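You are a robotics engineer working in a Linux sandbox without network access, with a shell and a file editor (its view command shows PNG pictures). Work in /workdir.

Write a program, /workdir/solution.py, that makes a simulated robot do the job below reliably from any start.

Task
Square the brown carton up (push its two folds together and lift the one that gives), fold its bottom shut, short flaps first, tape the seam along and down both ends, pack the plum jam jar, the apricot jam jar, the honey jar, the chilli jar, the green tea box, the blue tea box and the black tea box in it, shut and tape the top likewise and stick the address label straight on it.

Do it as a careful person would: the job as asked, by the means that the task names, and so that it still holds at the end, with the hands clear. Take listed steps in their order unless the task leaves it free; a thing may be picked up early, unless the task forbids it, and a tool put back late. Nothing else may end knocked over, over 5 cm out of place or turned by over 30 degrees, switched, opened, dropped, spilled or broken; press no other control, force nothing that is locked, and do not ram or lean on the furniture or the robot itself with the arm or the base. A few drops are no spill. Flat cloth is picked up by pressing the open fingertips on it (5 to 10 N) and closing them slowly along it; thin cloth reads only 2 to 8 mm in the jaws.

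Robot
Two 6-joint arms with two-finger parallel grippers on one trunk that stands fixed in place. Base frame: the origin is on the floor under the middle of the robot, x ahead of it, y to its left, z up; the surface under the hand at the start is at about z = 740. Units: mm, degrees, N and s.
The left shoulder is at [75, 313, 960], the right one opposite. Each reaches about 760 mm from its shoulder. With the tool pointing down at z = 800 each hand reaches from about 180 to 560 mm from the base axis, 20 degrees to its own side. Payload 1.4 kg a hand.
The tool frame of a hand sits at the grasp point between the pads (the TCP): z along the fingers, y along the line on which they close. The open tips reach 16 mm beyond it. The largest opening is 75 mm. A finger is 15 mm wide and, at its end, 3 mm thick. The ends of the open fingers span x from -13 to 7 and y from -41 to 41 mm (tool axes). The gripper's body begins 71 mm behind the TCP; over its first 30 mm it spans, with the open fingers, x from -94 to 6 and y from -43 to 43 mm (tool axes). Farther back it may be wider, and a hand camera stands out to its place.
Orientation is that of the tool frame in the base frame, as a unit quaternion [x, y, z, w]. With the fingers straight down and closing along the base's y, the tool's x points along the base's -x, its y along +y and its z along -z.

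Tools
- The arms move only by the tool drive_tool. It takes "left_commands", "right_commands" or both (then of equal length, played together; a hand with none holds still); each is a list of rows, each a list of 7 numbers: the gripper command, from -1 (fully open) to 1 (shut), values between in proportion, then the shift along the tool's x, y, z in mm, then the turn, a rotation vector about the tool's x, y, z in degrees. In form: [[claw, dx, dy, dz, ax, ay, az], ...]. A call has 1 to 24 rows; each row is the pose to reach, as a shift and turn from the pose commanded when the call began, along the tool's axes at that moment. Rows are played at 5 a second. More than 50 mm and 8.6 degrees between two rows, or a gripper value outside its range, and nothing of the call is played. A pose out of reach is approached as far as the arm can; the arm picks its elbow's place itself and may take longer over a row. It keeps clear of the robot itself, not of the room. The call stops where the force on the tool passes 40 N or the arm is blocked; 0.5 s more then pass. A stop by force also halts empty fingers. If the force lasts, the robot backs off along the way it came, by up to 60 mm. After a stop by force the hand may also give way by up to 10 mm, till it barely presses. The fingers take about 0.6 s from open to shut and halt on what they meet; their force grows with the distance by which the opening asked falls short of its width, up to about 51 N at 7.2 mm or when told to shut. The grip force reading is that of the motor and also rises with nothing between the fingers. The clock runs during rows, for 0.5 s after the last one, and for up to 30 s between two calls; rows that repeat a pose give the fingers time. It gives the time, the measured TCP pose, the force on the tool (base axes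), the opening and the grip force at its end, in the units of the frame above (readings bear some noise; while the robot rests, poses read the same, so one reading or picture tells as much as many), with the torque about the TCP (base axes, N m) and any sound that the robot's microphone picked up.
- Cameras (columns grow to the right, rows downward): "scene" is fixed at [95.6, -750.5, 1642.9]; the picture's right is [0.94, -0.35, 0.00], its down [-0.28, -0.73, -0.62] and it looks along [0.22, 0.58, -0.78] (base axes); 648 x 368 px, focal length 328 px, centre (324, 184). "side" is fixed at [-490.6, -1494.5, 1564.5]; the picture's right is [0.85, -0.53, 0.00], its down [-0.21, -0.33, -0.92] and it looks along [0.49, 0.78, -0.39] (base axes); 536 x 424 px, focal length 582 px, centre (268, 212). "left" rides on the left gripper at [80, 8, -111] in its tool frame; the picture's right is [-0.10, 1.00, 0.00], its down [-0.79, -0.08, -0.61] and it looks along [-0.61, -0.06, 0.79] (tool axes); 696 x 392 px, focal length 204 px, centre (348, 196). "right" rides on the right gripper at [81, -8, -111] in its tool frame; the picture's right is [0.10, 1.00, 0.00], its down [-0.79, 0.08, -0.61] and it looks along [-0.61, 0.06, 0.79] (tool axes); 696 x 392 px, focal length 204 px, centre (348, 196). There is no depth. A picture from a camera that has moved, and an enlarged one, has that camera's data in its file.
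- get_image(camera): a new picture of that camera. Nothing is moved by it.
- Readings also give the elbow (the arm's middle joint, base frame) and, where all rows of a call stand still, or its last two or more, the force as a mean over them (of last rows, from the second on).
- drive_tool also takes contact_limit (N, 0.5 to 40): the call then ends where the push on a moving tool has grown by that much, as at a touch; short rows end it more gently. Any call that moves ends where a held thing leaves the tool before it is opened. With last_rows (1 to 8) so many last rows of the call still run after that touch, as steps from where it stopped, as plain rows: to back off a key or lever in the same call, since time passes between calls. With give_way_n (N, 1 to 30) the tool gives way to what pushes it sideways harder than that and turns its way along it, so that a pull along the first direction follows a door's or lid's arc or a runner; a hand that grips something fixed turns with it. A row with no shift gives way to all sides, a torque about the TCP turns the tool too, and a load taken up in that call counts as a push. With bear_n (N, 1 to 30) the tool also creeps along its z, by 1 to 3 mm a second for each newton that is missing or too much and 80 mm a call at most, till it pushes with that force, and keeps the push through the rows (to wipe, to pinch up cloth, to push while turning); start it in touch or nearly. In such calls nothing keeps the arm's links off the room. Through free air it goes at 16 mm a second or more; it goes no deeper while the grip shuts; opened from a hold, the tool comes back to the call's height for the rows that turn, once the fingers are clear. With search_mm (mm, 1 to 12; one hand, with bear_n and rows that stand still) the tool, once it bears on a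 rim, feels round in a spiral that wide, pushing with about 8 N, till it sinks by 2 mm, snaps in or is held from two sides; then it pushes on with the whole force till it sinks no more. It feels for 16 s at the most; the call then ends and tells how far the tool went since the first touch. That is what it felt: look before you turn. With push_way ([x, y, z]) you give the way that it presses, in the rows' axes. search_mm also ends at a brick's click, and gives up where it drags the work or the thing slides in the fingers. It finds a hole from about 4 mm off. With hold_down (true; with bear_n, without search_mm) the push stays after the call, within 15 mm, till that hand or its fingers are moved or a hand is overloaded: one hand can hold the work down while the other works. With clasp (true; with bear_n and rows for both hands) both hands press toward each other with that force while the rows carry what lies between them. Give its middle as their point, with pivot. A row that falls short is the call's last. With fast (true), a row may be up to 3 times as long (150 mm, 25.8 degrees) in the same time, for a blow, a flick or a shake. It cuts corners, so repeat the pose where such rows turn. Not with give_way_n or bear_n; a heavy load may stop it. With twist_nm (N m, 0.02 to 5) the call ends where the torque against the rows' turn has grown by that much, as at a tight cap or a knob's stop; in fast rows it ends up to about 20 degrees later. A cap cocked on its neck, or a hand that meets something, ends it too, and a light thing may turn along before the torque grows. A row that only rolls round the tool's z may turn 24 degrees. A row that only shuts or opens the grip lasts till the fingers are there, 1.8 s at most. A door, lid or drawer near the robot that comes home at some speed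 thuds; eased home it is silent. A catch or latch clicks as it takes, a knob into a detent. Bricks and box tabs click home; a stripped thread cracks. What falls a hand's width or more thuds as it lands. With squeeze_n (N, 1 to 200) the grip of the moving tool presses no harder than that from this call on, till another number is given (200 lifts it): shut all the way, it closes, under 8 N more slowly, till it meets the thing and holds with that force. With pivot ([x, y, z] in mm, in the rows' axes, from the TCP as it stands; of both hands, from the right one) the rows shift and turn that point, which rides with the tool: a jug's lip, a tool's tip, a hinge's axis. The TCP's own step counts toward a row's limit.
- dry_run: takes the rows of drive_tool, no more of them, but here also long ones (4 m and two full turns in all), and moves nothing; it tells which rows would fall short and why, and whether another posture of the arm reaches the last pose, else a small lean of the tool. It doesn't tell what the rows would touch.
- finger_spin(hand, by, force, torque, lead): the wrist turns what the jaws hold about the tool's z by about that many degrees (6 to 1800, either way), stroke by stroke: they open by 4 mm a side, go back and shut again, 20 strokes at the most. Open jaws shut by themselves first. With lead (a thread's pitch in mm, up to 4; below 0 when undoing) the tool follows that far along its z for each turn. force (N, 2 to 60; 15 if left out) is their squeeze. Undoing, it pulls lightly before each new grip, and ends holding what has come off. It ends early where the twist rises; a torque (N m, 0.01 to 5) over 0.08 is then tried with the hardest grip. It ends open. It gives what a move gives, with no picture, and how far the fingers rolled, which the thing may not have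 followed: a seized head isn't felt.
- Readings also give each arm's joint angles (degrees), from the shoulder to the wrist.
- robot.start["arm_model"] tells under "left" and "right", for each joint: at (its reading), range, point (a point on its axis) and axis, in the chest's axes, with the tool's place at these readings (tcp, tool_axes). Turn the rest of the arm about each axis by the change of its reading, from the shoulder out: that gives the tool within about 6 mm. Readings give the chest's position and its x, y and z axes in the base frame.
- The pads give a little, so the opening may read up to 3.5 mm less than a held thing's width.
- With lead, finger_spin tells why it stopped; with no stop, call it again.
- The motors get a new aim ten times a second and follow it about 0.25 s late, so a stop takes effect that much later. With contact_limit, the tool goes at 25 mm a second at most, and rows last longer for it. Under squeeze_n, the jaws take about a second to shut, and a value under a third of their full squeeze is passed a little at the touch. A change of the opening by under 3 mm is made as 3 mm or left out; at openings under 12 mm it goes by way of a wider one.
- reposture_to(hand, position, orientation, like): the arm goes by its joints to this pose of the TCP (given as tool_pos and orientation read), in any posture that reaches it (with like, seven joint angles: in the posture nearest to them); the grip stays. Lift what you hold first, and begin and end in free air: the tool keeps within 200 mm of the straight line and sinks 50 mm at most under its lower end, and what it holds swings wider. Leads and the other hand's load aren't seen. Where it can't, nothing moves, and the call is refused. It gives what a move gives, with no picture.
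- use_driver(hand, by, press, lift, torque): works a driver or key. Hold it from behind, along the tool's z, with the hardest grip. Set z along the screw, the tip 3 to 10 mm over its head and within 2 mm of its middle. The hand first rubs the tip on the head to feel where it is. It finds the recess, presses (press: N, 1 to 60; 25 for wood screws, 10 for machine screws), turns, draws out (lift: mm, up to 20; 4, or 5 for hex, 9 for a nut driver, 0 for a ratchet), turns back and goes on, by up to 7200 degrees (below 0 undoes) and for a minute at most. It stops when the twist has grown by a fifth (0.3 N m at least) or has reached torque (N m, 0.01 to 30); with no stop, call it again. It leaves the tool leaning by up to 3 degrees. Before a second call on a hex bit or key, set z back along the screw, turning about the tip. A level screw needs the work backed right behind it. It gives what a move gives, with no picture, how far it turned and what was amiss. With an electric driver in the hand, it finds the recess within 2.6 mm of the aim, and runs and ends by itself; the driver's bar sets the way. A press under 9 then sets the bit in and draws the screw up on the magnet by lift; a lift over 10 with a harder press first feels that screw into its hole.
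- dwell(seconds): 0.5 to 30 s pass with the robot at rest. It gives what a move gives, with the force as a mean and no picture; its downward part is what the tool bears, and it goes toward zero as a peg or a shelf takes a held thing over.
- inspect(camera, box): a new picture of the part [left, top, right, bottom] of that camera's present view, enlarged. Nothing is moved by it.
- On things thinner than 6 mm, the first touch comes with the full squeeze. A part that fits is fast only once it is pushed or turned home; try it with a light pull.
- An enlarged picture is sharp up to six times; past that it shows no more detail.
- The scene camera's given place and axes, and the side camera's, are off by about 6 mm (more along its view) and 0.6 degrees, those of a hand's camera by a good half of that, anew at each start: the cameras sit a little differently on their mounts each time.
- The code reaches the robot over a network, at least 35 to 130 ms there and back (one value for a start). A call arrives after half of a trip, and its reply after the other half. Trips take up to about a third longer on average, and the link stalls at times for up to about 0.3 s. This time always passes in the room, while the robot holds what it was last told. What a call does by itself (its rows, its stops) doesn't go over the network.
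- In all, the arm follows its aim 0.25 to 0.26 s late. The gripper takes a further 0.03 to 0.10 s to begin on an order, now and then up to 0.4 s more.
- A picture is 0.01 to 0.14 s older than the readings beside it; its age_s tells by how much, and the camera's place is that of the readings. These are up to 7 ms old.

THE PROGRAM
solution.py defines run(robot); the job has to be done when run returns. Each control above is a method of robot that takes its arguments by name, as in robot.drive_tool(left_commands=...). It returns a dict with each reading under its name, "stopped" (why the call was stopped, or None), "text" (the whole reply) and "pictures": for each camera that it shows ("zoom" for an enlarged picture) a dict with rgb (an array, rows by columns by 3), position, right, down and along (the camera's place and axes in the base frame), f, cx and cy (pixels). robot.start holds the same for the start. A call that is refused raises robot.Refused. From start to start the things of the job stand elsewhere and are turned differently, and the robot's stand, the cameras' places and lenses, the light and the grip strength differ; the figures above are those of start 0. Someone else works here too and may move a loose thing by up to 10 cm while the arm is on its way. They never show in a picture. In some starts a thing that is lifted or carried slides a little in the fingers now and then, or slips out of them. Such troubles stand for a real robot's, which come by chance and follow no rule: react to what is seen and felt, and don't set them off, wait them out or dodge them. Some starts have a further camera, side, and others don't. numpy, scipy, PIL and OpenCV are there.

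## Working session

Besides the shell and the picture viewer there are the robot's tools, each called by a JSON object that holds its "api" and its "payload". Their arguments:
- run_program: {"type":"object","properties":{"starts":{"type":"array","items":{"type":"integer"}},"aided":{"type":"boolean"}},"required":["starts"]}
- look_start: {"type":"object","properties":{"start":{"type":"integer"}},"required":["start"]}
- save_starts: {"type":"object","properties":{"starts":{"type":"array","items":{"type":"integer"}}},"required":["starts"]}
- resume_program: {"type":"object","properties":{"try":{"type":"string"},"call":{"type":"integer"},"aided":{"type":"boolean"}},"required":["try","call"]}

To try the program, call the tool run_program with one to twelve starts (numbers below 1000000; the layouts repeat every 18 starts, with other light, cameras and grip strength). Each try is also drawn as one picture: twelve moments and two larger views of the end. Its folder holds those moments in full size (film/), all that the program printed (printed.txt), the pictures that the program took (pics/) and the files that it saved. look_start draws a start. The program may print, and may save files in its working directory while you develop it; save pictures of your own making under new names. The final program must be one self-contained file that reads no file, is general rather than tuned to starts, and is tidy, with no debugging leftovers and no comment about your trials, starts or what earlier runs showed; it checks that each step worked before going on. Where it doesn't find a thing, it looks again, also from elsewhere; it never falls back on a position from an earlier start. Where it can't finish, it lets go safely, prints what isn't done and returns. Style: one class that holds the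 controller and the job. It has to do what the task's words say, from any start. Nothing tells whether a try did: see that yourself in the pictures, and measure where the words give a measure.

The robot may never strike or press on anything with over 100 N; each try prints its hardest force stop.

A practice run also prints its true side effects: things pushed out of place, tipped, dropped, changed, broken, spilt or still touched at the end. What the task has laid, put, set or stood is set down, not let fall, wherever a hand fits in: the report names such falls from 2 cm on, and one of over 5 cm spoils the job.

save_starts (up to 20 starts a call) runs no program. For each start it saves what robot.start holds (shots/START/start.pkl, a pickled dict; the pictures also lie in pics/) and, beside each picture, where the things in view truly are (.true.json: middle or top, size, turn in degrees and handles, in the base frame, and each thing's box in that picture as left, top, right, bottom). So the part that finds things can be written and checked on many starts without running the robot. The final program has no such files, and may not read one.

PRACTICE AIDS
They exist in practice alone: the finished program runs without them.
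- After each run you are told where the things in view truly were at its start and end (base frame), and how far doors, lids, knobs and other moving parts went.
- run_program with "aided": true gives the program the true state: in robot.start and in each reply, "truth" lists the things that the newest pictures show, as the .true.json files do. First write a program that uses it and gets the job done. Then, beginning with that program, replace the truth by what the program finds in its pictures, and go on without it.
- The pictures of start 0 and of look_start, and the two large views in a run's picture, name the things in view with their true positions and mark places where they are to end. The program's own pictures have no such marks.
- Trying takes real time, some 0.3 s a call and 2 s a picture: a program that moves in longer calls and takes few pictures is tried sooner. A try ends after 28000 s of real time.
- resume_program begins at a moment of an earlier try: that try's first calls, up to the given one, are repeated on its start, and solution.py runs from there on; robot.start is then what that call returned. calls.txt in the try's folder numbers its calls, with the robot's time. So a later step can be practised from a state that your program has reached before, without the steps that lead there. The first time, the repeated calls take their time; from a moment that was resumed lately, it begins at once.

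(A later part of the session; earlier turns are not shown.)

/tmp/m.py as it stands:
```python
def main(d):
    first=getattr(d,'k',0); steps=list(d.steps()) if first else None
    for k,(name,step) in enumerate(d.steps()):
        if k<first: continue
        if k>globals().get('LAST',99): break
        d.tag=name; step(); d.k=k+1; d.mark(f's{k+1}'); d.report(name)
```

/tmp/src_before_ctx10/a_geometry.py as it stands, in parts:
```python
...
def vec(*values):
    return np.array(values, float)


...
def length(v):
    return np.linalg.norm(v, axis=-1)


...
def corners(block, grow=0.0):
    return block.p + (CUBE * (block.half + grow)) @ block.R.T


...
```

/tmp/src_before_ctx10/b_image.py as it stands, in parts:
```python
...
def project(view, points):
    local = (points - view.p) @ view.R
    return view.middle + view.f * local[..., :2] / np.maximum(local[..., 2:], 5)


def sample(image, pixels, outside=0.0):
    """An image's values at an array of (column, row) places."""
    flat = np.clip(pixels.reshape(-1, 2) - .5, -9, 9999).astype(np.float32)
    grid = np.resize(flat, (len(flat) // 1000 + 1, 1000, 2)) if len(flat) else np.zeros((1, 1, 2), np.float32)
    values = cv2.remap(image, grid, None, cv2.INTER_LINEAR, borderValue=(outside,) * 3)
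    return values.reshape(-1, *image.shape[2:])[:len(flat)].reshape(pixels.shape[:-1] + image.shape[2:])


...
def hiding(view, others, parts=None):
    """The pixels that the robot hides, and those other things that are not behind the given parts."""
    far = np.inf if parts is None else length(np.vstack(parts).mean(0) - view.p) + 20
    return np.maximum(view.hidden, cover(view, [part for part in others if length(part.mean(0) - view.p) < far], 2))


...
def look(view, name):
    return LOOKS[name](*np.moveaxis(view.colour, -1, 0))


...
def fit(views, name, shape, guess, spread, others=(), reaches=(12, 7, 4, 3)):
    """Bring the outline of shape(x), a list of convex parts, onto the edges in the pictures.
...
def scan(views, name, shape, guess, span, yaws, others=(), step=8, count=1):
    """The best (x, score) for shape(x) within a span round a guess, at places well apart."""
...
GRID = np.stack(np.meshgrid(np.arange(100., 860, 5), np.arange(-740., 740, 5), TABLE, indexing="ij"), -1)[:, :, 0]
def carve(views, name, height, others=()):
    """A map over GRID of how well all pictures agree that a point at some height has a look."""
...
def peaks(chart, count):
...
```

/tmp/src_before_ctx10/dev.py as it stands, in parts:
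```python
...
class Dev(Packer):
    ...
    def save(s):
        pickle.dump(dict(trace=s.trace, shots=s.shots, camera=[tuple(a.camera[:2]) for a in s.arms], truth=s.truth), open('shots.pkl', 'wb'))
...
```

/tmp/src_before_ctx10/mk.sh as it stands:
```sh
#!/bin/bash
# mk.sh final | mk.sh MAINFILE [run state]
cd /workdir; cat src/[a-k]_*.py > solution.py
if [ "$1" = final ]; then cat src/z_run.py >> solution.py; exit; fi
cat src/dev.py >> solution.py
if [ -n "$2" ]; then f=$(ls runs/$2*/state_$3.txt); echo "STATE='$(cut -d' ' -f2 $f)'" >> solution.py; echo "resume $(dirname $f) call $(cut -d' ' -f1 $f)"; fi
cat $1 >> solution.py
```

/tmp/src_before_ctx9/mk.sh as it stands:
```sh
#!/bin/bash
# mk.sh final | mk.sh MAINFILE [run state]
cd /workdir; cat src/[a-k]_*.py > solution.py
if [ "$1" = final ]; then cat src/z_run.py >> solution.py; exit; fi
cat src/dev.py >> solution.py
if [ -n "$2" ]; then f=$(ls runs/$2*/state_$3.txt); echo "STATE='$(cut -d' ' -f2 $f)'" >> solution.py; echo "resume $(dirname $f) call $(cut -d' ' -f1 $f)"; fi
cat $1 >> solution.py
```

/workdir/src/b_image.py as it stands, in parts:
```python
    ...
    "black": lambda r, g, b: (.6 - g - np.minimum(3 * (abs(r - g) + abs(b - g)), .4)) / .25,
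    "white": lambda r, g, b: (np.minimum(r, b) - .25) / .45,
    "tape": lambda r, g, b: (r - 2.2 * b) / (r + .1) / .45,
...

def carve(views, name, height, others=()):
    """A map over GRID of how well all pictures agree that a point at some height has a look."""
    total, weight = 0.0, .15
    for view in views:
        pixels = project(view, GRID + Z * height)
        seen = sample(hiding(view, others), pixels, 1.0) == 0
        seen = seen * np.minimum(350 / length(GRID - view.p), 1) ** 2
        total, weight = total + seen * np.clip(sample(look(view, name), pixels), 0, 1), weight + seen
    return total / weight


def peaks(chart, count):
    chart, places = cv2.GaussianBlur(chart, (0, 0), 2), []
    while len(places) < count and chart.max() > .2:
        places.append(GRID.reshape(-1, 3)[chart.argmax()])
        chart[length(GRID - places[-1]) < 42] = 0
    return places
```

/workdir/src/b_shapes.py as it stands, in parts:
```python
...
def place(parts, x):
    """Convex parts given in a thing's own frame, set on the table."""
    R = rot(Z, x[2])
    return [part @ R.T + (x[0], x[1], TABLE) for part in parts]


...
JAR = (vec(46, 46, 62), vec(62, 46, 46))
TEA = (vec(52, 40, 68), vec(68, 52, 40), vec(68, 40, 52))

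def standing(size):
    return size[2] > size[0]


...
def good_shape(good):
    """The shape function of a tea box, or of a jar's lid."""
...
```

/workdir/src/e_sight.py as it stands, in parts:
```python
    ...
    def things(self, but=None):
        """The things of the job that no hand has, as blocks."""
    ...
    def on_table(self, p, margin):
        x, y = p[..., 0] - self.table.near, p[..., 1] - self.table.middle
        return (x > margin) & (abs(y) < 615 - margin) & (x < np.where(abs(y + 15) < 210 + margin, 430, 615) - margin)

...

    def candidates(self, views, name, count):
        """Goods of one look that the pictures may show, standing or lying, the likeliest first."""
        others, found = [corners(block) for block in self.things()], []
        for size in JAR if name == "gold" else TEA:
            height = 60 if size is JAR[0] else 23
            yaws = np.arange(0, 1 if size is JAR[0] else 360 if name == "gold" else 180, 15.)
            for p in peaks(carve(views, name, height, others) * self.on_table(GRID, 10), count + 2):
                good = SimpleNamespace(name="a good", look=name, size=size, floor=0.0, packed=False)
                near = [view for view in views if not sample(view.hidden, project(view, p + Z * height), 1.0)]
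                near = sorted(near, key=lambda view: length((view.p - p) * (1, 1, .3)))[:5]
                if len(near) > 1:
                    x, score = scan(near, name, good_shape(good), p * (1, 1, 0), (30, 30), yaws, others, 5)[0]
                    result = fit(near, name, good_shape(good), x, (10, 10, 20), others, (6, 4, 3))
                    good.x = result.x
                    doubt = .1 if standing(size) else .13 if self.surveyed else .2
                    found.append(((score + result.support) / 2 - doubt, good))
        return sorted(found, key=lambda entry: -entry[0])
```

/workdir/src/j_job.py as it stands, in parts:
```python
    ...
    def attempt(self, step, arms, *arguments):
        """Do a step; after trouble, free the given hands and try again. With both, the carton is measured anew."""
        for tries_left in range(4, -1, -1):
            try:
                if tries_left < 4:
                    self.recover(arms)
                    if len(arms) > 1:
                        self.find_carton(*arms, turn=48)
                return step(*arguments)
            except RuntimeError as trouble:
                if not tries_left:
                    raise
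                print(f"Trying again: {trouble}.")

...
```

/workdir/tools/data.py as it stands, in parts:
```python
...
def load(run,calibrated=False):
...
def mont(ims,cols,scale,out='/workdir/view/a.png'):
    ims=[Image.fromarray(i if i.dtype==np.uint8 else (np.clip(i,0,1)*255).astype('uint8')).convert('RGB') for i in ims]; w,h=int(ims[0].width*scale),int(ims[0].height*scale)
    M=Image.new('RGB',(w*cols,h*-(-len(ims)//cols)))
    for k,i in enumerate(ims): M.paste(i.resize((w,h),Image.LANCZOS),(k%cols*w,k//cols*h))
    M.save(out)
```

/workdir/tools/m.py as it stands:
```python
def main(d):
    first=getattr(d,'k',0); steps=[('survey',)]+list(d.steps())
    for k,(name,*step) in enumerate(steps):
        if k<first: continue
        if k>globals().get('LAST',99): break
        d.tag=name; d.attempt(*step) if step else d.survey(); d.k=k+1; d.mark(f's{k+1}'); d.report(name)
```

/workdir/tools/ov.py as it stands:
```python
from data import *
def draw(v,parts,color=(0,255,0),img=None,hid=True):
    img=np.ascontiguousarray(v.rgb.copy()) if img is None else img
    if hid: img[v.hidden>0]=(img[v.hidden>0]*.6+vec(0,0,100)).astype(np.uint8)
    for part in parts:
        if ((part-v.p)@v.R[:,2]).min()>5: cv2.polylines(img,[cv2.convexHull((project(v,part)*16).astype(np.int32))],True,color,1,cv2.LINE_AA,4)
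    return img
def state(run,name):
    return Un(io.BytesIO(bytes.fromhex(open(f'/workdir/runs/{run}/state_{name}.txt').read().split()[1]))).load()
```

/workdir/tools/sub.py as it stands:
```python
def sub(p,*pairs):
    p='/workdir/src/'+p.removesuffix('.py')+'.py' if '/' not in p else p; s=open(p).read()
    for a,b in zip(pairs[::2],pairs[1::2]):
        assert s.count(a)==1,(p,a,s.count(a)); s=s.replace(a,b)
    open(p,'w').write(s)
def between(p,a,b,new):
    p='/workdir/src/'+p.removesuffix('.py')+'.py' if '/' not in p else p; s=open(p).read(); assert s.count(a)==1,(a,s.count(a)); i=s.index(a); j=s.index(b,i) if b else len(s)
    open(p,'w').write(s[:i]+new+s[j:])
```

```bash
cd /workdir; for i in 0 1 2 3 4 5 12 13 14 15 16 17; do echo "--- $i"; grep -E "DROP|lying|truth|Trying|GAVE|GUN|Error" runs/076_start$i/printed.txt | grep -v "lying \[\]" | grep -v "truth: $" | sed 's/array//g; s/Trying again/T/; s/; the commanded.*//' | cut -c1-170 | uniq -c | head -14; done
```

```text
--- 0
      1   DROP left [425.4 283.5 995.9]
      1    lying [('gold', ([62., 46., 46.]), ([457.8, 253.6, 330.9]))]
      1    truth: chilli [454.0, 253.0, 763.0] -118/90
      1    lying [('gold', ([62., 46., 46.]), ([438.3, 258.7,  64.5]))]
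      1    truth: chilli [432.0, 259.0, 763.0] -27/90
      1   DROP left [ 446.3  154.  1009.5]
      1    lying [('green', ([68., 52., 40.]), ([533.3, 165.7, 154.8]))]
      1    truth: green [530.0, 164.0, 760.0] -115/90
      1 T: the left hand has missed a good.
      1    lying [('green', ([68., 52., 40.]), ([538.1, 167.6, 154.1]))]
      1    truth: green [552.0, 179.0, 760.0] -121/90
      1 T: a good is not where it was.
      1    lying [('green', ([68., 52., 40.]), ([557.6, 182.6, 149. ]))]
      1    truth: green [552.0, 179.0, 760.0] -121/90
--- 1
      1   DROP left [ 236.1  521.  1038.8]
      1    lying [('gold', ([62., 46., 46.]), ([269.4, 508.4, 164.8]))]
      1    truth: honey [230.0, 507.0, 763.0] 165/90
      1 T: a good has left the left hand.
      1    lying [('gold', ([62., 46., 46.]), ([219.8, 523. , 277.7]))]
      1    truth: honey [231.0, 507.0, 763.0] 163/90
      1    lying [('gold', ([62., 46., 46.]), ([216.7, 574.4,   0.3]))]
      1    truth: honey [233.0, 575.0, 763.0] -89/90
      1   DROP left [354.3 323.4 989.4]
      1    lying [('black', ([68., 40., 52.]), ([355.5, 344.4,  86.2]))]
      1    truth: black [355.0, 344.0, 766.0] -95/90
      1 T: a good doesn't go down into its place.
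      1    lying [('black', ([68., 40., 52.]), ([353.5, 344.3,  89.5]))]
      1    truth: blue [321.0, 411.0, 760.0] 151/90; black [355.0, 341.0, 781.0] 89/53
--- 2
      1   DROP left [ 292.9  347.9 1002.5]
      1   DROP left [ 303.6  434.1 1035.2]
      1    lying [('blue', ([68., 52., 40.]), ([363.7, 513.5,   3.5]))]
      1    truth: blue [368.0, 510.0, 760.0] -87/90
      1    truth: blue [322.0, 523.0, 775.0] 179/177
      1   DROP right [ 607.7 -202.  1088.5]
      1 GUN {'centre': [477.0, -262.0, 769.0], 'yaw': 0.0, 'tilt': 0, 'handles': [[383.0, -279.0, 769.0]]}
--- 3
      1   DROP left [441.6 304.3 967.4]
      1   DROP left [404.5 439.6 990.4]
      1    lying [('blue', ([68., 52., 40.]), ([485.3, 404.5, 103.5]))]
      1    truth: blue [489.0, 400.0, 760.0] -166/90
      1   DROP right [ 609.6 -211.9 1147.7]
      1 GUN {'centre': [681.0, -456.0, 767.0], 'yaw': 115.0, 'tilt': 176, 'handles': [[705.0, -548.0, 761.0]]}
--- 4
      1   DROP left [273.  429.5 938.4]
      1   DROP left [435.6 362.8 972.5]
      1    lying [('blue', ([68., 52., 40.]), ([483.5, 294.3,  77.8]))]
      1    truth: blue [487.0, 286.0, 760.0] 167/90
      1   DROP right [ 508.3 -367.7  935.5]
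      1 GUN {'centre': [513.0, -399.0, 806.0], 'yaw': 124.0, 'tilt': 90, 'handles': [[564.0, -475.0, 832.0]]}
--- 5
      1   DROP left [ 367.8  276.6 1002.7]
      1 GAVE UP a good is not as it was
      1   DROP right [ 559.2 -294.1  983.9]
      1 GUN {'centre': [619.0, -280.0, 789.0], 'yaw': 169.0, 'tilt': 90, 'handles': [[711.0, -298.0, 772.0]]}
--- 12
      1   DROP left [ 455.   210.5 1014.3]
      1    lying [('gold', ([62., 46., 46.]), ([348.4, 203.6,   7.6]))]
      1    truth: chilli [415.0, 205.0, 763.0] -83/90
      1 T: not all the goods are to be seen.
      1    lying [('gold', ([62., 46., 46.]), ([579.6, -52. , 279.5]))]
      1    truth: chilli [456.0, 288.0, 771.0] 153/180
      1 T: there is no way to move a good.
      1    lying [('gold', ([62., 46., 46.]), ([579.6, -52. , 279.5]))]
      1    truth: chilli [456.0, 288.0, 771.0] 153/180
      1 T: there is no way to move a good.
      1    lying [('gold', ([62., 46., 46.]), ([579.6, -52. , 279.5]))]
      1    truth: chilli [456.0, 288.0, 771.0] 153/180
      1 T: there is no way to move a good.
      1    lying [('gold', ([62., 46., 46.]), ([579.6, -52. , 279.5]))]
--- 13
      1   DROP left [383.  299.9 929.3]
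      1    lying [('gold', ([62., 46., 46.]), ([367.1, 422.6, 273.9]))]
      1    truth: plum [360.0, 374.0, 763.0] -173/90
      4 T: not all the goods are to be seen.
      1 GAVE UP not all the goods are to be seen
      1   DROP left [ 644.4  385.5 1019.7]
      4 T: not all the goods are to be seen.
      1 GAVE UP not all the goods are to be seen
      1   DROP right [ 589.5 -242.4 1052.7]
      1 GUN {'centre': [477.0, -261.0, 769.0], 'yaw': 0.0, 'tilt': 0, 'handles': [[383.0, -279.0, 769.0]]}
--- 14
      1   DROP left [368.8 444.9 974.4]
      1   DROP left [490.6 414.3 951.4]
      1    lying [('blue', ([68., 40., 52.]), ([444.8, 490.7, 108.7]))]
      1    truth: blue [442.0, 497.0, 766.0] -159/90
      1    truth: blue [457.0, 508.0, 774.0] -82/180
      1   DROP right [ 625.1 -190.2 1106. ]
      1 GUN {'centre': [796.0, -308.0, 769.0], 'yaw': 145.0, 'tilt': 0, 'handles': [[883.0, -347.0, 769.0]]}
--- 15
      1   DROP left [336.  233.7 980.6]
      1    truth: plum [340.0, 200.0, 775.0] -164/17
      1   DROP left [532.  331.  933.7]
      1    truth: plum [340.0, 200.0, 775.0] -164/17
      1   DROP right [ 500.4 -312.2  932.8]
      1 GUN {'centre': [545.0, -322.0, 803.0], 'yaw': 98.0, 'tilt': 30, 'handles': [[572.0, -405.0, 840.0]]}
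--- 16
      1   DROP left [366.  292.9 993.8]
      1   DROP left [ 517.1  373.7 1006.8]
      1    lying [('green', ([68., 40., 52.]), ([633.3, 399.6, 139.4]))]
      1    truth: green [637.0, 388.0, 766.0] -132/90
      1    truth: green [520.0, 388.0, 774.0] -102/179
      1   DROP right [ 622.9 -200.1 1081.4]
      1 GUN {'centre': [429.0, -259.0, 769.0], 'yaw': 5.0, 'tilt': 0, 'handles': [[337.0, -284.0, 769.0]]}
--- 17
      1   DROP left [408.5 410.  981. ]
      1    lying [('gold', ([62., 46., 46.]), ([475.1, 371.1, 135.7]))]
      1    truth: honey [488.0, 371.0, 763.0] -135/90
      1    truth: honey [490.0, 416.0, 772.0] 94/178
      1   DROP left [283.2  93.1 947.4]
      1    truth: honey [490.0, 416.0, 772.0] 94/178
      1   DROP right [ 507.6 -351.3  931. ]
      1 GUN {'centre': [445.0, -312.0, 769.0], 'yaw': 4.0, 'tilt': 0, 'handles': [[353.0, -335.0, 769.0]]}
```

```bash
cd /workdir; cat > /tmp/v1.py <<'E'
from PIL import Image
import glob
M=Image.new('RGB',(4*330,3*300))
for k,i in enumerate((0,1,2,3,4,5,12,13,14,15,16,17)):
    f=sorted(glob.glob(f'/workdir/runs/076_start{i}/film/*.png'))[-1]; im=Image.open(f).convert('RGB'); 
    M.paste(im.crop((170,68,500,368)),(k%4*330,k//4*300))
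print(im.size); M.save('/workdir/view/a.png')
E
python /tmp/v1.py; for i in 2 13 16 17; do tail -c 2900 runs/076_start$i/printed.txt | head -c 330; echo; done
```

```text
(640, 400)
[4 2 1] s=0.92 k=0/1 true [383.0, -279.0, 769.0] 0.0
  [174|48] tape gun [ 356 -325 -100] d=[-4 -5  0] s=0.93 k=0/1 true [383.0, -279.0, 769.0] 0.0
  [177|49] tape gun [ 357 -324 -101] d=[ 1  1 -1] s=0.88 k=0/1 true [383.0, -279.0, 769.0] 0.0
  ## 187 heard: thud
  DROP right [ 607.7 -202.  1088.5]
GUN {'centre': [477.0, -262.0,
 2 2] s=0.91 k=0/1 true [383.0, -279.0, 769.0] 0.0
  [659|225] tape gun [ 396 -324 -110] d=[-4 -4  0] s=0.93 k=0/1 true [383.0, -279.0, 769.0] 0.0
  [662|226] tape gun [ 396 -323 -111] d=[ 0  1 -1] s=0.84 k=0/1 true [383.0, -279.0, 769.0] 0.0
  ## 671 heard: thud
  DROP right [ 589.5 -242.4 1052.7]
GUN {'centre': [477.0, -261.0,
[6 3 2] s=0.86 k=0/1 true [337.0, -284.0, 769.0] 5.0
  [177|48] tape gun [ 532 -319  -69] d=[-8  1  1] s=0.92 k=0/1 true [337.0, -284.0, 769.0] 5.0
  [181|49] tape gun [ 531 -325  -70] d=[-1 -5 -1] s=0.84 k=0/1 true [337.0, -284.0, 769.0] 5.0
  ## 189 heard: thud
  DROP right [ 622.9 -200.1 1081.4]
GUN {'centre': [429.0, -259.0,
 gun [ 347 -333    4] d=[2 0 0] s=0.94 k=0/1 true [353.0, -335.0, 769.0] 4.0
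  [162|45] tape gun [ 281 -457   61] d=[1 3 1] s=0.85 k=0/1 true [353.0, -335.0, 769.0] 4.0
  [165|46] tape gun [ 279 -459   60] d=[-2 -2  0] s=0.82 k=0/1 true [353.0, -335.0, 769.0] 4.0
  DROP right [ 507.6 -351.3  931. ]
GUN {'centre': [445.0, -312.0,
```

View /workdir/view/a.png

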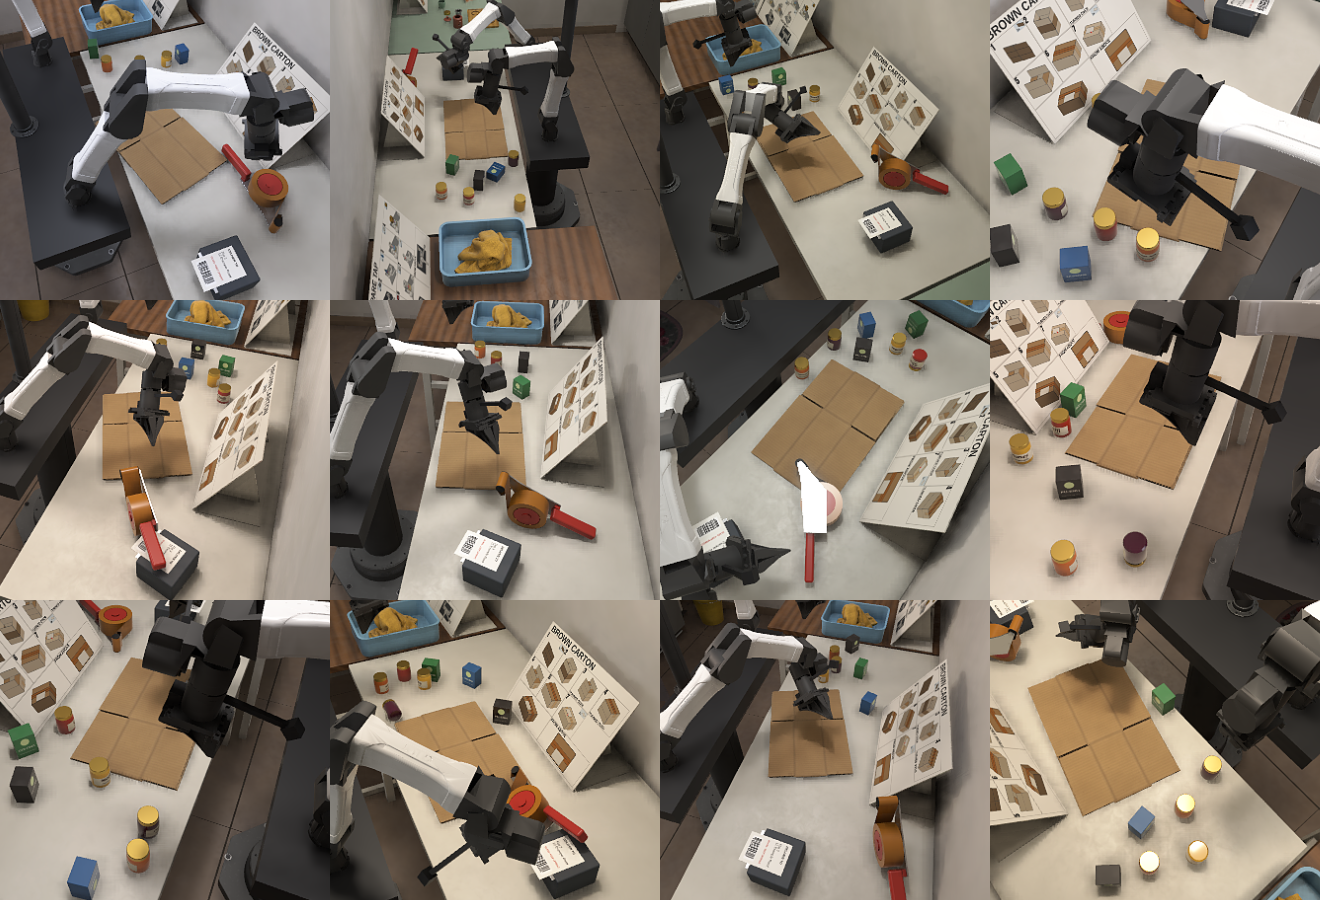

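```bash
cd /workdir; for i in 0 1 5 12 17; do echo "--- $i"; grep -vE "trouble|heard|^ *$|tape gun|table|label|^   \[|Trying|lying|truth" runs/076_start$i/printed.txt | cut -c1-130 | head -32; done
```

```text
--- 0
  [95|37] gold [426 284   5] d=[-1 -2  0] s=0.76 k=0/1 chilli e=[ 4. -1.] z=771
  DROP left [425.4 283.5 995.9]
  [192|67] gold [435 257  64] d=[-3 -2 -1] s=0.78 k=0/1 chilli e=[ 3. -2.] z=763 tilt 90
  [206|68] gold [433 274 100] d=[-7 14  0] s=0.64 k=0/1 chilli e=[ 2. 15.] z=771
== drop: n=206 t=423 shots=68
  [209|69] green [447 153  72] d=[-6  1  1] s=0.88 k=0/1 green e=[ 6. -2.] z=774 yaw e=-0
  DROP left [ 446.3  154.  1009.5]
  [232|73] green [538 168 154] d=[ 5  2 -1] s=0.91 k=0/1 green e=[8. 4.] z=760 yaw e=89 tilt 90
  !! [237|73] tidy:2188/set_aside:1390/take_good:1333/take:1287
  [243|74] green [558 183 149] d=[19 15 -5] s=0.67 k=0/1 green e=[6. 4.] z=760 yaw e=90 tilt 90
  !! [243|74] tidy:2188/set_aside:1390/take_good:1328
  [248|75] green [557 185 148] d=[-1  2 -1] s=0.67 k=0/1 green e=[5. 6.] z=760 yaw e=89 tilt 90
  [263|76] green [542 338 181] d=[ 2 -2  1] s=0.67 k=0/1 green e=[5. 2.] z=760 yaw e=-90 tilt 90
  [287|81] green [274 422  77] d=[-6  2 -3] s=0.90 k=0/1 green e=[ 0. -1.] z=774 yaw e=0 tilt 180
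== drop: n=287 t=565 shots=81
  DROP right [ 639.1 -378.5  913.6]
GUN {'centre': [589.0, -390.0, 769.0], 'yaw': -83.0, 'tilt': 0, 'handles': [[561.0, -299.0, 769.0]]}
--- 1
  [81|34] gold [235 521   9] d=[-2  0  0] s=0.61 k=0/1 honey e=[-1. -3.] z=771
  DROP left [ 236.1  521.  1038.8]
  [107|38] gold [273 506 167] d=[ 3 -2  2] s=0.78 k=0/1 honey e=[43. -1.] z=763 tilt 90
  !! [114|38] set_aside:1390/take_good:1333/take:1291/check_hold:1295
  [161|49] gold [217 574   0] d=[-3 -6  0] s=0.83 k=0/1 honey e=[-16.  -1.] z=763 tilt 90
  [164|50] gold [221 564   1] d=[  4 -10   1] s=0.67 k=0/1 honey e=[-12. -11.] z=763 tilt 90
== drop: n=188 t=413 shots=54
  [192|55] black [354 325  82] d=[1 1 0] s=0.90 k=0/1 black e=[2. 1.] z=774 yaw e=0
  DROP left [354.3 323.4 989.4]
  [218|59] black [354 344  89] d=[-2  0  3] s=0.72 k=0/1 black e=[-1.  0.] z=766 yaw e=4 tilt 90
  !! [229|59] tidy:2188/set_aside:1393/put:1304
  [242|60] black [354 341  91] d=[ 1 -3  1] s=0.62 k=0/1 black e=[-1.  0.] z=781 yaw e=2 tilt 53
  !! [253|60] tidy:2188/set_aside:1393/put:1304
  [266|61] black [358 350  89] d=[ 3  9 -1] s=0.84 k=0/1 black e=[-1. -2.] z=766 yaw e=-88 tilt 90
  [282|62] black [370 444  79] d=[10  4 -1] s=0.89 k=0/1 black e=[ 2. -0.] z=774 yaw e=1 tilt 180
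== drop: n=282 t=587 shots=62
  DROP right [ 620.9 -307.   994.8]
GUN {'centre': [666.0, -211.0, 827.0], 'yaw': 59.0, 'tilt': 90, 'handles': [[641.0, -253.0, 908.0]]}
--- 5
  [83|34] gold [367 278   4] d=[-1 -1  0] s=0.86 k=0/1 plum e=[ 4. -2.] z=771
  DROP left [ 367.8  276.6 1002.7]
== drop: n=105 t=215 shots=37
GAVE UP a good is not as it was
== drop: n=116 t=244 shots=41
  DROP right [ 559.2 -294.1  983.9]
GUN {'centre': [619.0, -280.0, 789.0], 'yaw': 169.0, 'tilt': 90, 'handles': [[711.0, -298.0, 772.0]]}
--- 12
  [83|34] gold [455 212   7] d=[-2 -1  0] s=0.86 k=0/1 chilli e=[-15.   7.] z=771
  DROP left [ 455.   210.5 1014.3]
  [107|38] gold [350 202   9] d=[ 2 -1  1] s=0.74 k=0/1 black e=[52. -7.] z=774 yaw e=-18
  !! [179|60] tidy:2188/set_aside:1395/check_good:1342/find_goods:1214
  !! [216|72] tidy:2188/set_aside:1388
  !! [220|72] tidy:2188/set_aside:1388
  !! [224|72] tidy:2188/set_aside:1388
  !! [228|72] tidy:2188/set_aside:1388
GAVE UP there is no way to move a good
== drop: n=228 t=499 shots=72
  [230|73] green [354 427 161] d=[-3 -2  2] s=0.90 k=0/1 green e=[-21.   5.] z=774 yaw e=1
  DROP left [356.8 427.1 991.9]
  [257|77] green [277 485 115] d=[ 0 -1 -1] s=0.91 k=0/1 green e=[-21.   3.] z=766 yaw e=-89 tilt 90
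  [272|78] green [361 412 158] d=[ 1 -8 -2] s=0.84 k=0/1 green e=[-14.   4.] z=774 yaw e=0 tilt 180
  !! [272|78] tidy:2188/set_aside:1388
  !! [275|78] tidy:2188/set_aside:1388
  !! [279|78] tidy:2188/set_aside:1388
  !! [283|78] tidy:2188/set_aside:1388
  !! [287|78] tidy:2188/set_aside:1388
GAVE UP there is no way to move a good
== drop: n=287 t=598 shots=78
  DROP right [ 616.4 -194.  1106. ]
GUN {'centre': [524.0, -305.0, 771.0], 'yaw': 128.0, 'tilt': 174, 'handles': [[567.0, -390.0, 763.0]]}
--- 17
  [82|34] gold [411 410   2] d=[0 0 0] s=0.64 k=0/1 honey e=[-13.   1.] z=771
  DROP left [408.5 410.  981. ]
  [107|38] gold [479 371 136] d=[4 0 1] s=0.67 k=0/1 honey e=[-9.  0.] z=763 tilt 90
  [121|39] gold [479 420 120] d=[-1  0  0] s=0.68 k=0/1 honey e=[-11.   4.] z=772 tilt 178
== drop: n=121 t=248 shots=39
  [123|40] green [282  95  89] d=[1 0 1] s=0.90 k=0/1 green e=[-10.   1.] z=774 yaw e=0
  DROP left [283.2  93.1 947.4]
== drop: n=145 t=294 shots=43
  DROP right [ 507.6 -351.3  931. ]
GUN {'centre': [445.0, -312.0, 769.0], 'yaw': 4.0, 'tilt': 0, 'handles': [[353.0, -335.0, 769.0]]}
```

```bash
cd /workdir; cat > /tmp/r5.py <<'E'
import sys; sys.path.insert(0,'/workdir'); sys.path.insert(0,'/workdir/tools')
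from ov import *
ims=[]
for i,(a,b) in {0:(37,40),1:(34,37),12:(34,37),13:(34,37),17:(34,37),15:(34,37)}.items():
    d,V=load(f'076_start{i}',True)
    T=[(k,t) for k,t in V[b-1].s['truth'].items() if k.endswith('jar') and t['tilt']]
    print(i,[v.s['n'] for v in V[a-1:b+1]],T[0][0],T[0][1]['centre'])
    for v in V[a:b]:
        p=project(v,vec(*T[0][1]['centre'])); im=np.ascontiguousarray(v.rgb.copy())
        L=[np.clip(look(v,'gold'),0,1),np.clip((.7-v.colour[...,2])/.3,0,1)]
        ims.append(np.vstack([cv2.getRectSubPix(im,(70,70),tuple(map(float,p)))]+[np.dstack([cv2.getRectSubPix((l*255).astype('uint8'),(70,70),tuple(map(float,p)))]*3) for l in L]))
mont(ims,9,2)
E
python /tmp/r5.py
```

```text
0 [95, 113, 116, 118, 120] chilli jar [454.0, 253.0, 763.0]
1 [81, 98, 101, 105, 107] honey jar [230.0, 507.0, 763.0]
12 [83, 99, 102, 105, 107] chilli jar [415.0, 205.0, 763.0]
13 [83, 101, 104, 108, 110] plum jam jar [360.0, 374.0, 763.0]
17 [82, 98, 101, 103, 107] honey jar [488.0, 371.0, 763.0]
15 [81, 99, 101, 103, 105] plum jam jar [340.0, 200.0, 775.0]
```

View /workdir/view/a.png

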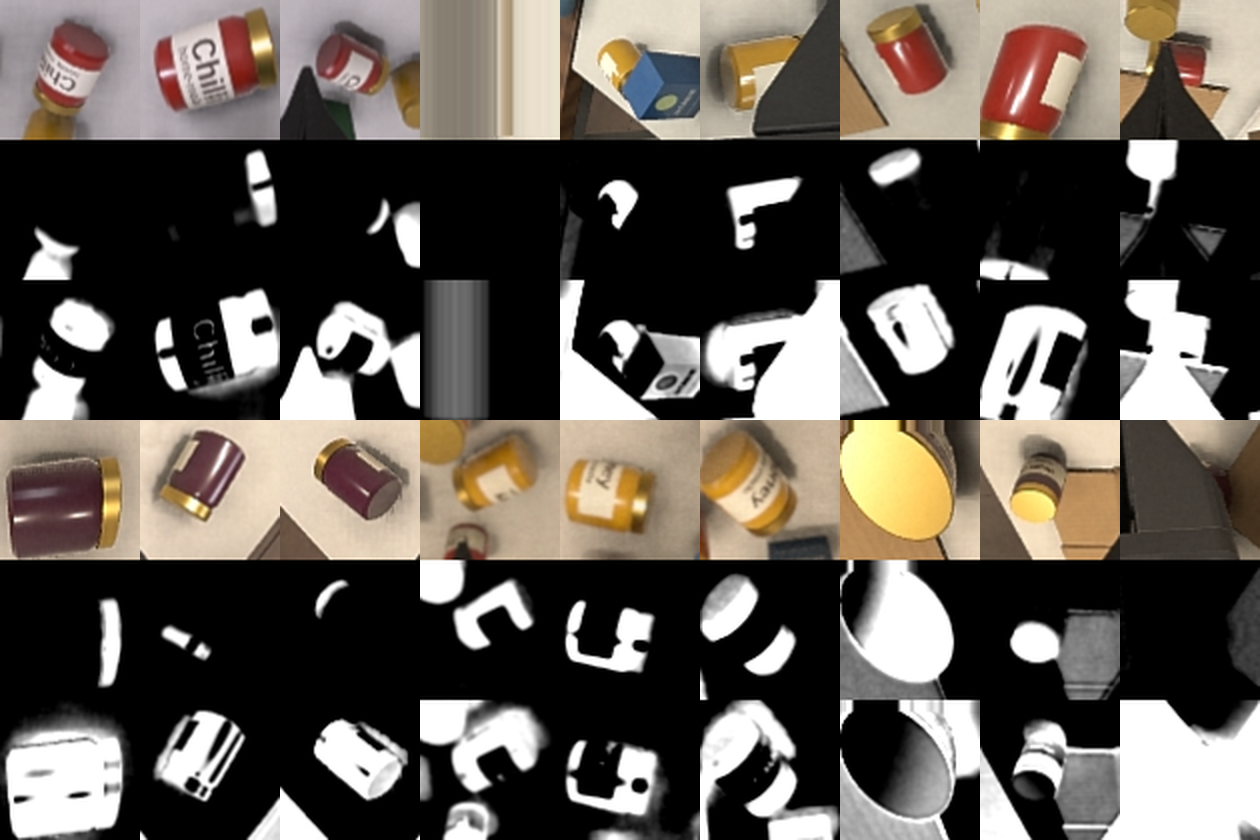

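```bash
cd /workdir; cat > /tmp/e.py <<'E'
import sys; sys.path.insert(0,'/workdir/tools')
from sub import *
between('e_sight','    def candidates(self',None,'''    def candidates(self, views, name, count):
        """Goods of one look that the pictures may show, standing or lying, the likeliest first."""
        others, found = [corners(block) for block in self.things()], []
        ways = ((JAR[0], 0), (JAR[1], 0), (JAR[1], 180)) if name == "gold" else product(TEA, (0,))
        for size, turn in ways:
            height, yaws = 60 if size is JAR[0] else 23, turn + np.arange(0, 1 if size is JAR[0] else 180, 15.)
            for p in peaks(carve(views, name, height, others) * self.on_table(GRID, 10), count + 2):
                good = SimpleNamespace(name="a good", look=name, size=size, floor=0.0, packed=False)
                near = [view for view in views if not sample(view.hidden, project(view, p + Z * height), 1.0)]
                near = sorted(near, key=lambda view: length((view.p - p) * (1, 1, .3)))[:5]
                if len(near) > 1:
                    x, score = scan(near, name, good_shape(good), p * (1, 1, 0), (30, 30), yaws, others, 5)[0]
                    result = fit(near, name, good_shape(good), x, (10, 10, 20), others, (6, 4, 3))
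                    good.x, doubt = result.x, .1 if standing(size) else .13 if self.surveyed else .2
                    if size is JAR[1]:
                        doubt += .5 * max(.7 - carve(near, "dull", 0, others, place([JAR_FOOT], good.x)[0]).mean(), 0)
                    found.append(((score + result.support) / 2 - doubt, good))
        return sorted(found, key=lambda entry: -entry[0])

''')
between('b_image','def carve(views','def peaks(','''def carve(views, name, height, others=(), points=GRID):
    """For points raised by some height, how well all pictures agree that they have a look."""
    total, weight = 0.0, .15
    for view in views:
        pixels = project(view, points + Z * height)
        seen = sample(hiding(view, others), pixels, 1.0) == 0
        seen = seen * np.minimum(350 / length(points - view.p), 1) ** 2
        total, weight = total + seen * np.clip(sample(look(view, name), pixels), 0, 1), weight + seen
    return total / weight


''')
sub('b_image','''    "white": lambda''','''    "dull": lambda r, g, b: (.7 - b) / .3,
    "white": lambda''')
sub('b_shapes','''TEA = (vec(52''','''JAR_FOOT = vec(*product((-27, -20), (-12, 0, 12), (23,)))
TEA = (vec(52''')
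E
python /tmp/e.py; src/mk.sh tools/m.py; cat > /tmp/r6.py <<'E'
import sys; sys.path.insert(0,'/workdir'); sys.path.insert(0,'/workdir/tools')
from ov import *
for i,(a,b) in {0:(37,40),1:(34,37),12:(34,37),13:(34,37),17:(34,37),15:(34,37)}.items():
    d,V=load(f'076_start{i}',True)
    S=state(f'076_start{i}',sorted([f.split('state_')[1][:-4] for f in glob.glob(f'/workdir/runs/076_start{i}/state_t*')],key=lambda s:int(s[1:]))[0])
    for k in('table','carton','gun','label','goods','surveyed'): setattr(d,k,S[k])
    d.goods=[g for g in d.goods if g is not S['arms'][0].held]
    T=[(k,t) for k,t in V[b-1].s['truth'].items() if k.endswith('jar') and t['tilt']]
    print(i,T[0][0],T[0][1]['centre'],T[0][1]['yaw'],T[0][1]['tilt'])
    for m,g in d.candidates(V[a:b],'gold',1)[:4]: print('   ',round(m,2),g.size,g.x, round(carve(V[a:b],'dull',0,(),place([JAR_FOOT],g.x)[0]).mean(),2))
E
python /tmp/r6.py
```

```text
0 chilli jar [454.0, 253.0, 763.0] -118.0 90
    0.38 [62. 46. 46.] [457.8 253.6 330.9] 0.7
    0.02 [62. 46. 46.] [504.1 227.9 151. ] 0.83
1 honey jar [230.0, 507.0, 763.0] 165.0 90
    0.16 [46. 46. 62.] [238.6 516.2  -6.4] 0.27
    0.01 [62. 46. 46.] [269.4 508.4 164.8] 0.0
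    -0.01 [62. 46. 46.] [219.6 522.2 332.6] 0.01
12 chilli jar [415.0, 205.0, 763.0] -83.0 90
    0.7 [62. 46. 46.] [400.9 210.8 187.7] 0.81
    0.4 [62. 46. 46.] [348.4 203.6   7.6] 0.14
13 plum jam jar [360.0, 374.0, 763.0] -173.0 90
    0.43 [62. 46. 46.] [370.7 369.7  94.1] 0.85
    0.08 [62. 46. 46.] [367.1 422.6 273.9] 0.0
17 honey jar [488.0, 371.0, 763.0] -135.0 90
    0.55 [62. 46. 46.] [475.1 371.1 135.7] 0.77
    0.54 [62. 46. 46.] [475.1 371.1 135.7] 0.77
    0.4 [62. 46. 46.] [473.2 374.5 309. ] 0.75
    0.24 [46. 46. 62.] [488.1 353.   -7.4] 0.4
15 plum jam jar [340.0, 200.0, 775.0] -164.0 17
    0.64 [46. 46. 62.] [332.2 207.2  -4.3] 0.16
    0.1 [62. 46. 46.] [314.2 180.6 274.6] 0.39
    -0.2 [62. 46. 46.] [357.4 182.4 145.7] 0.73
```

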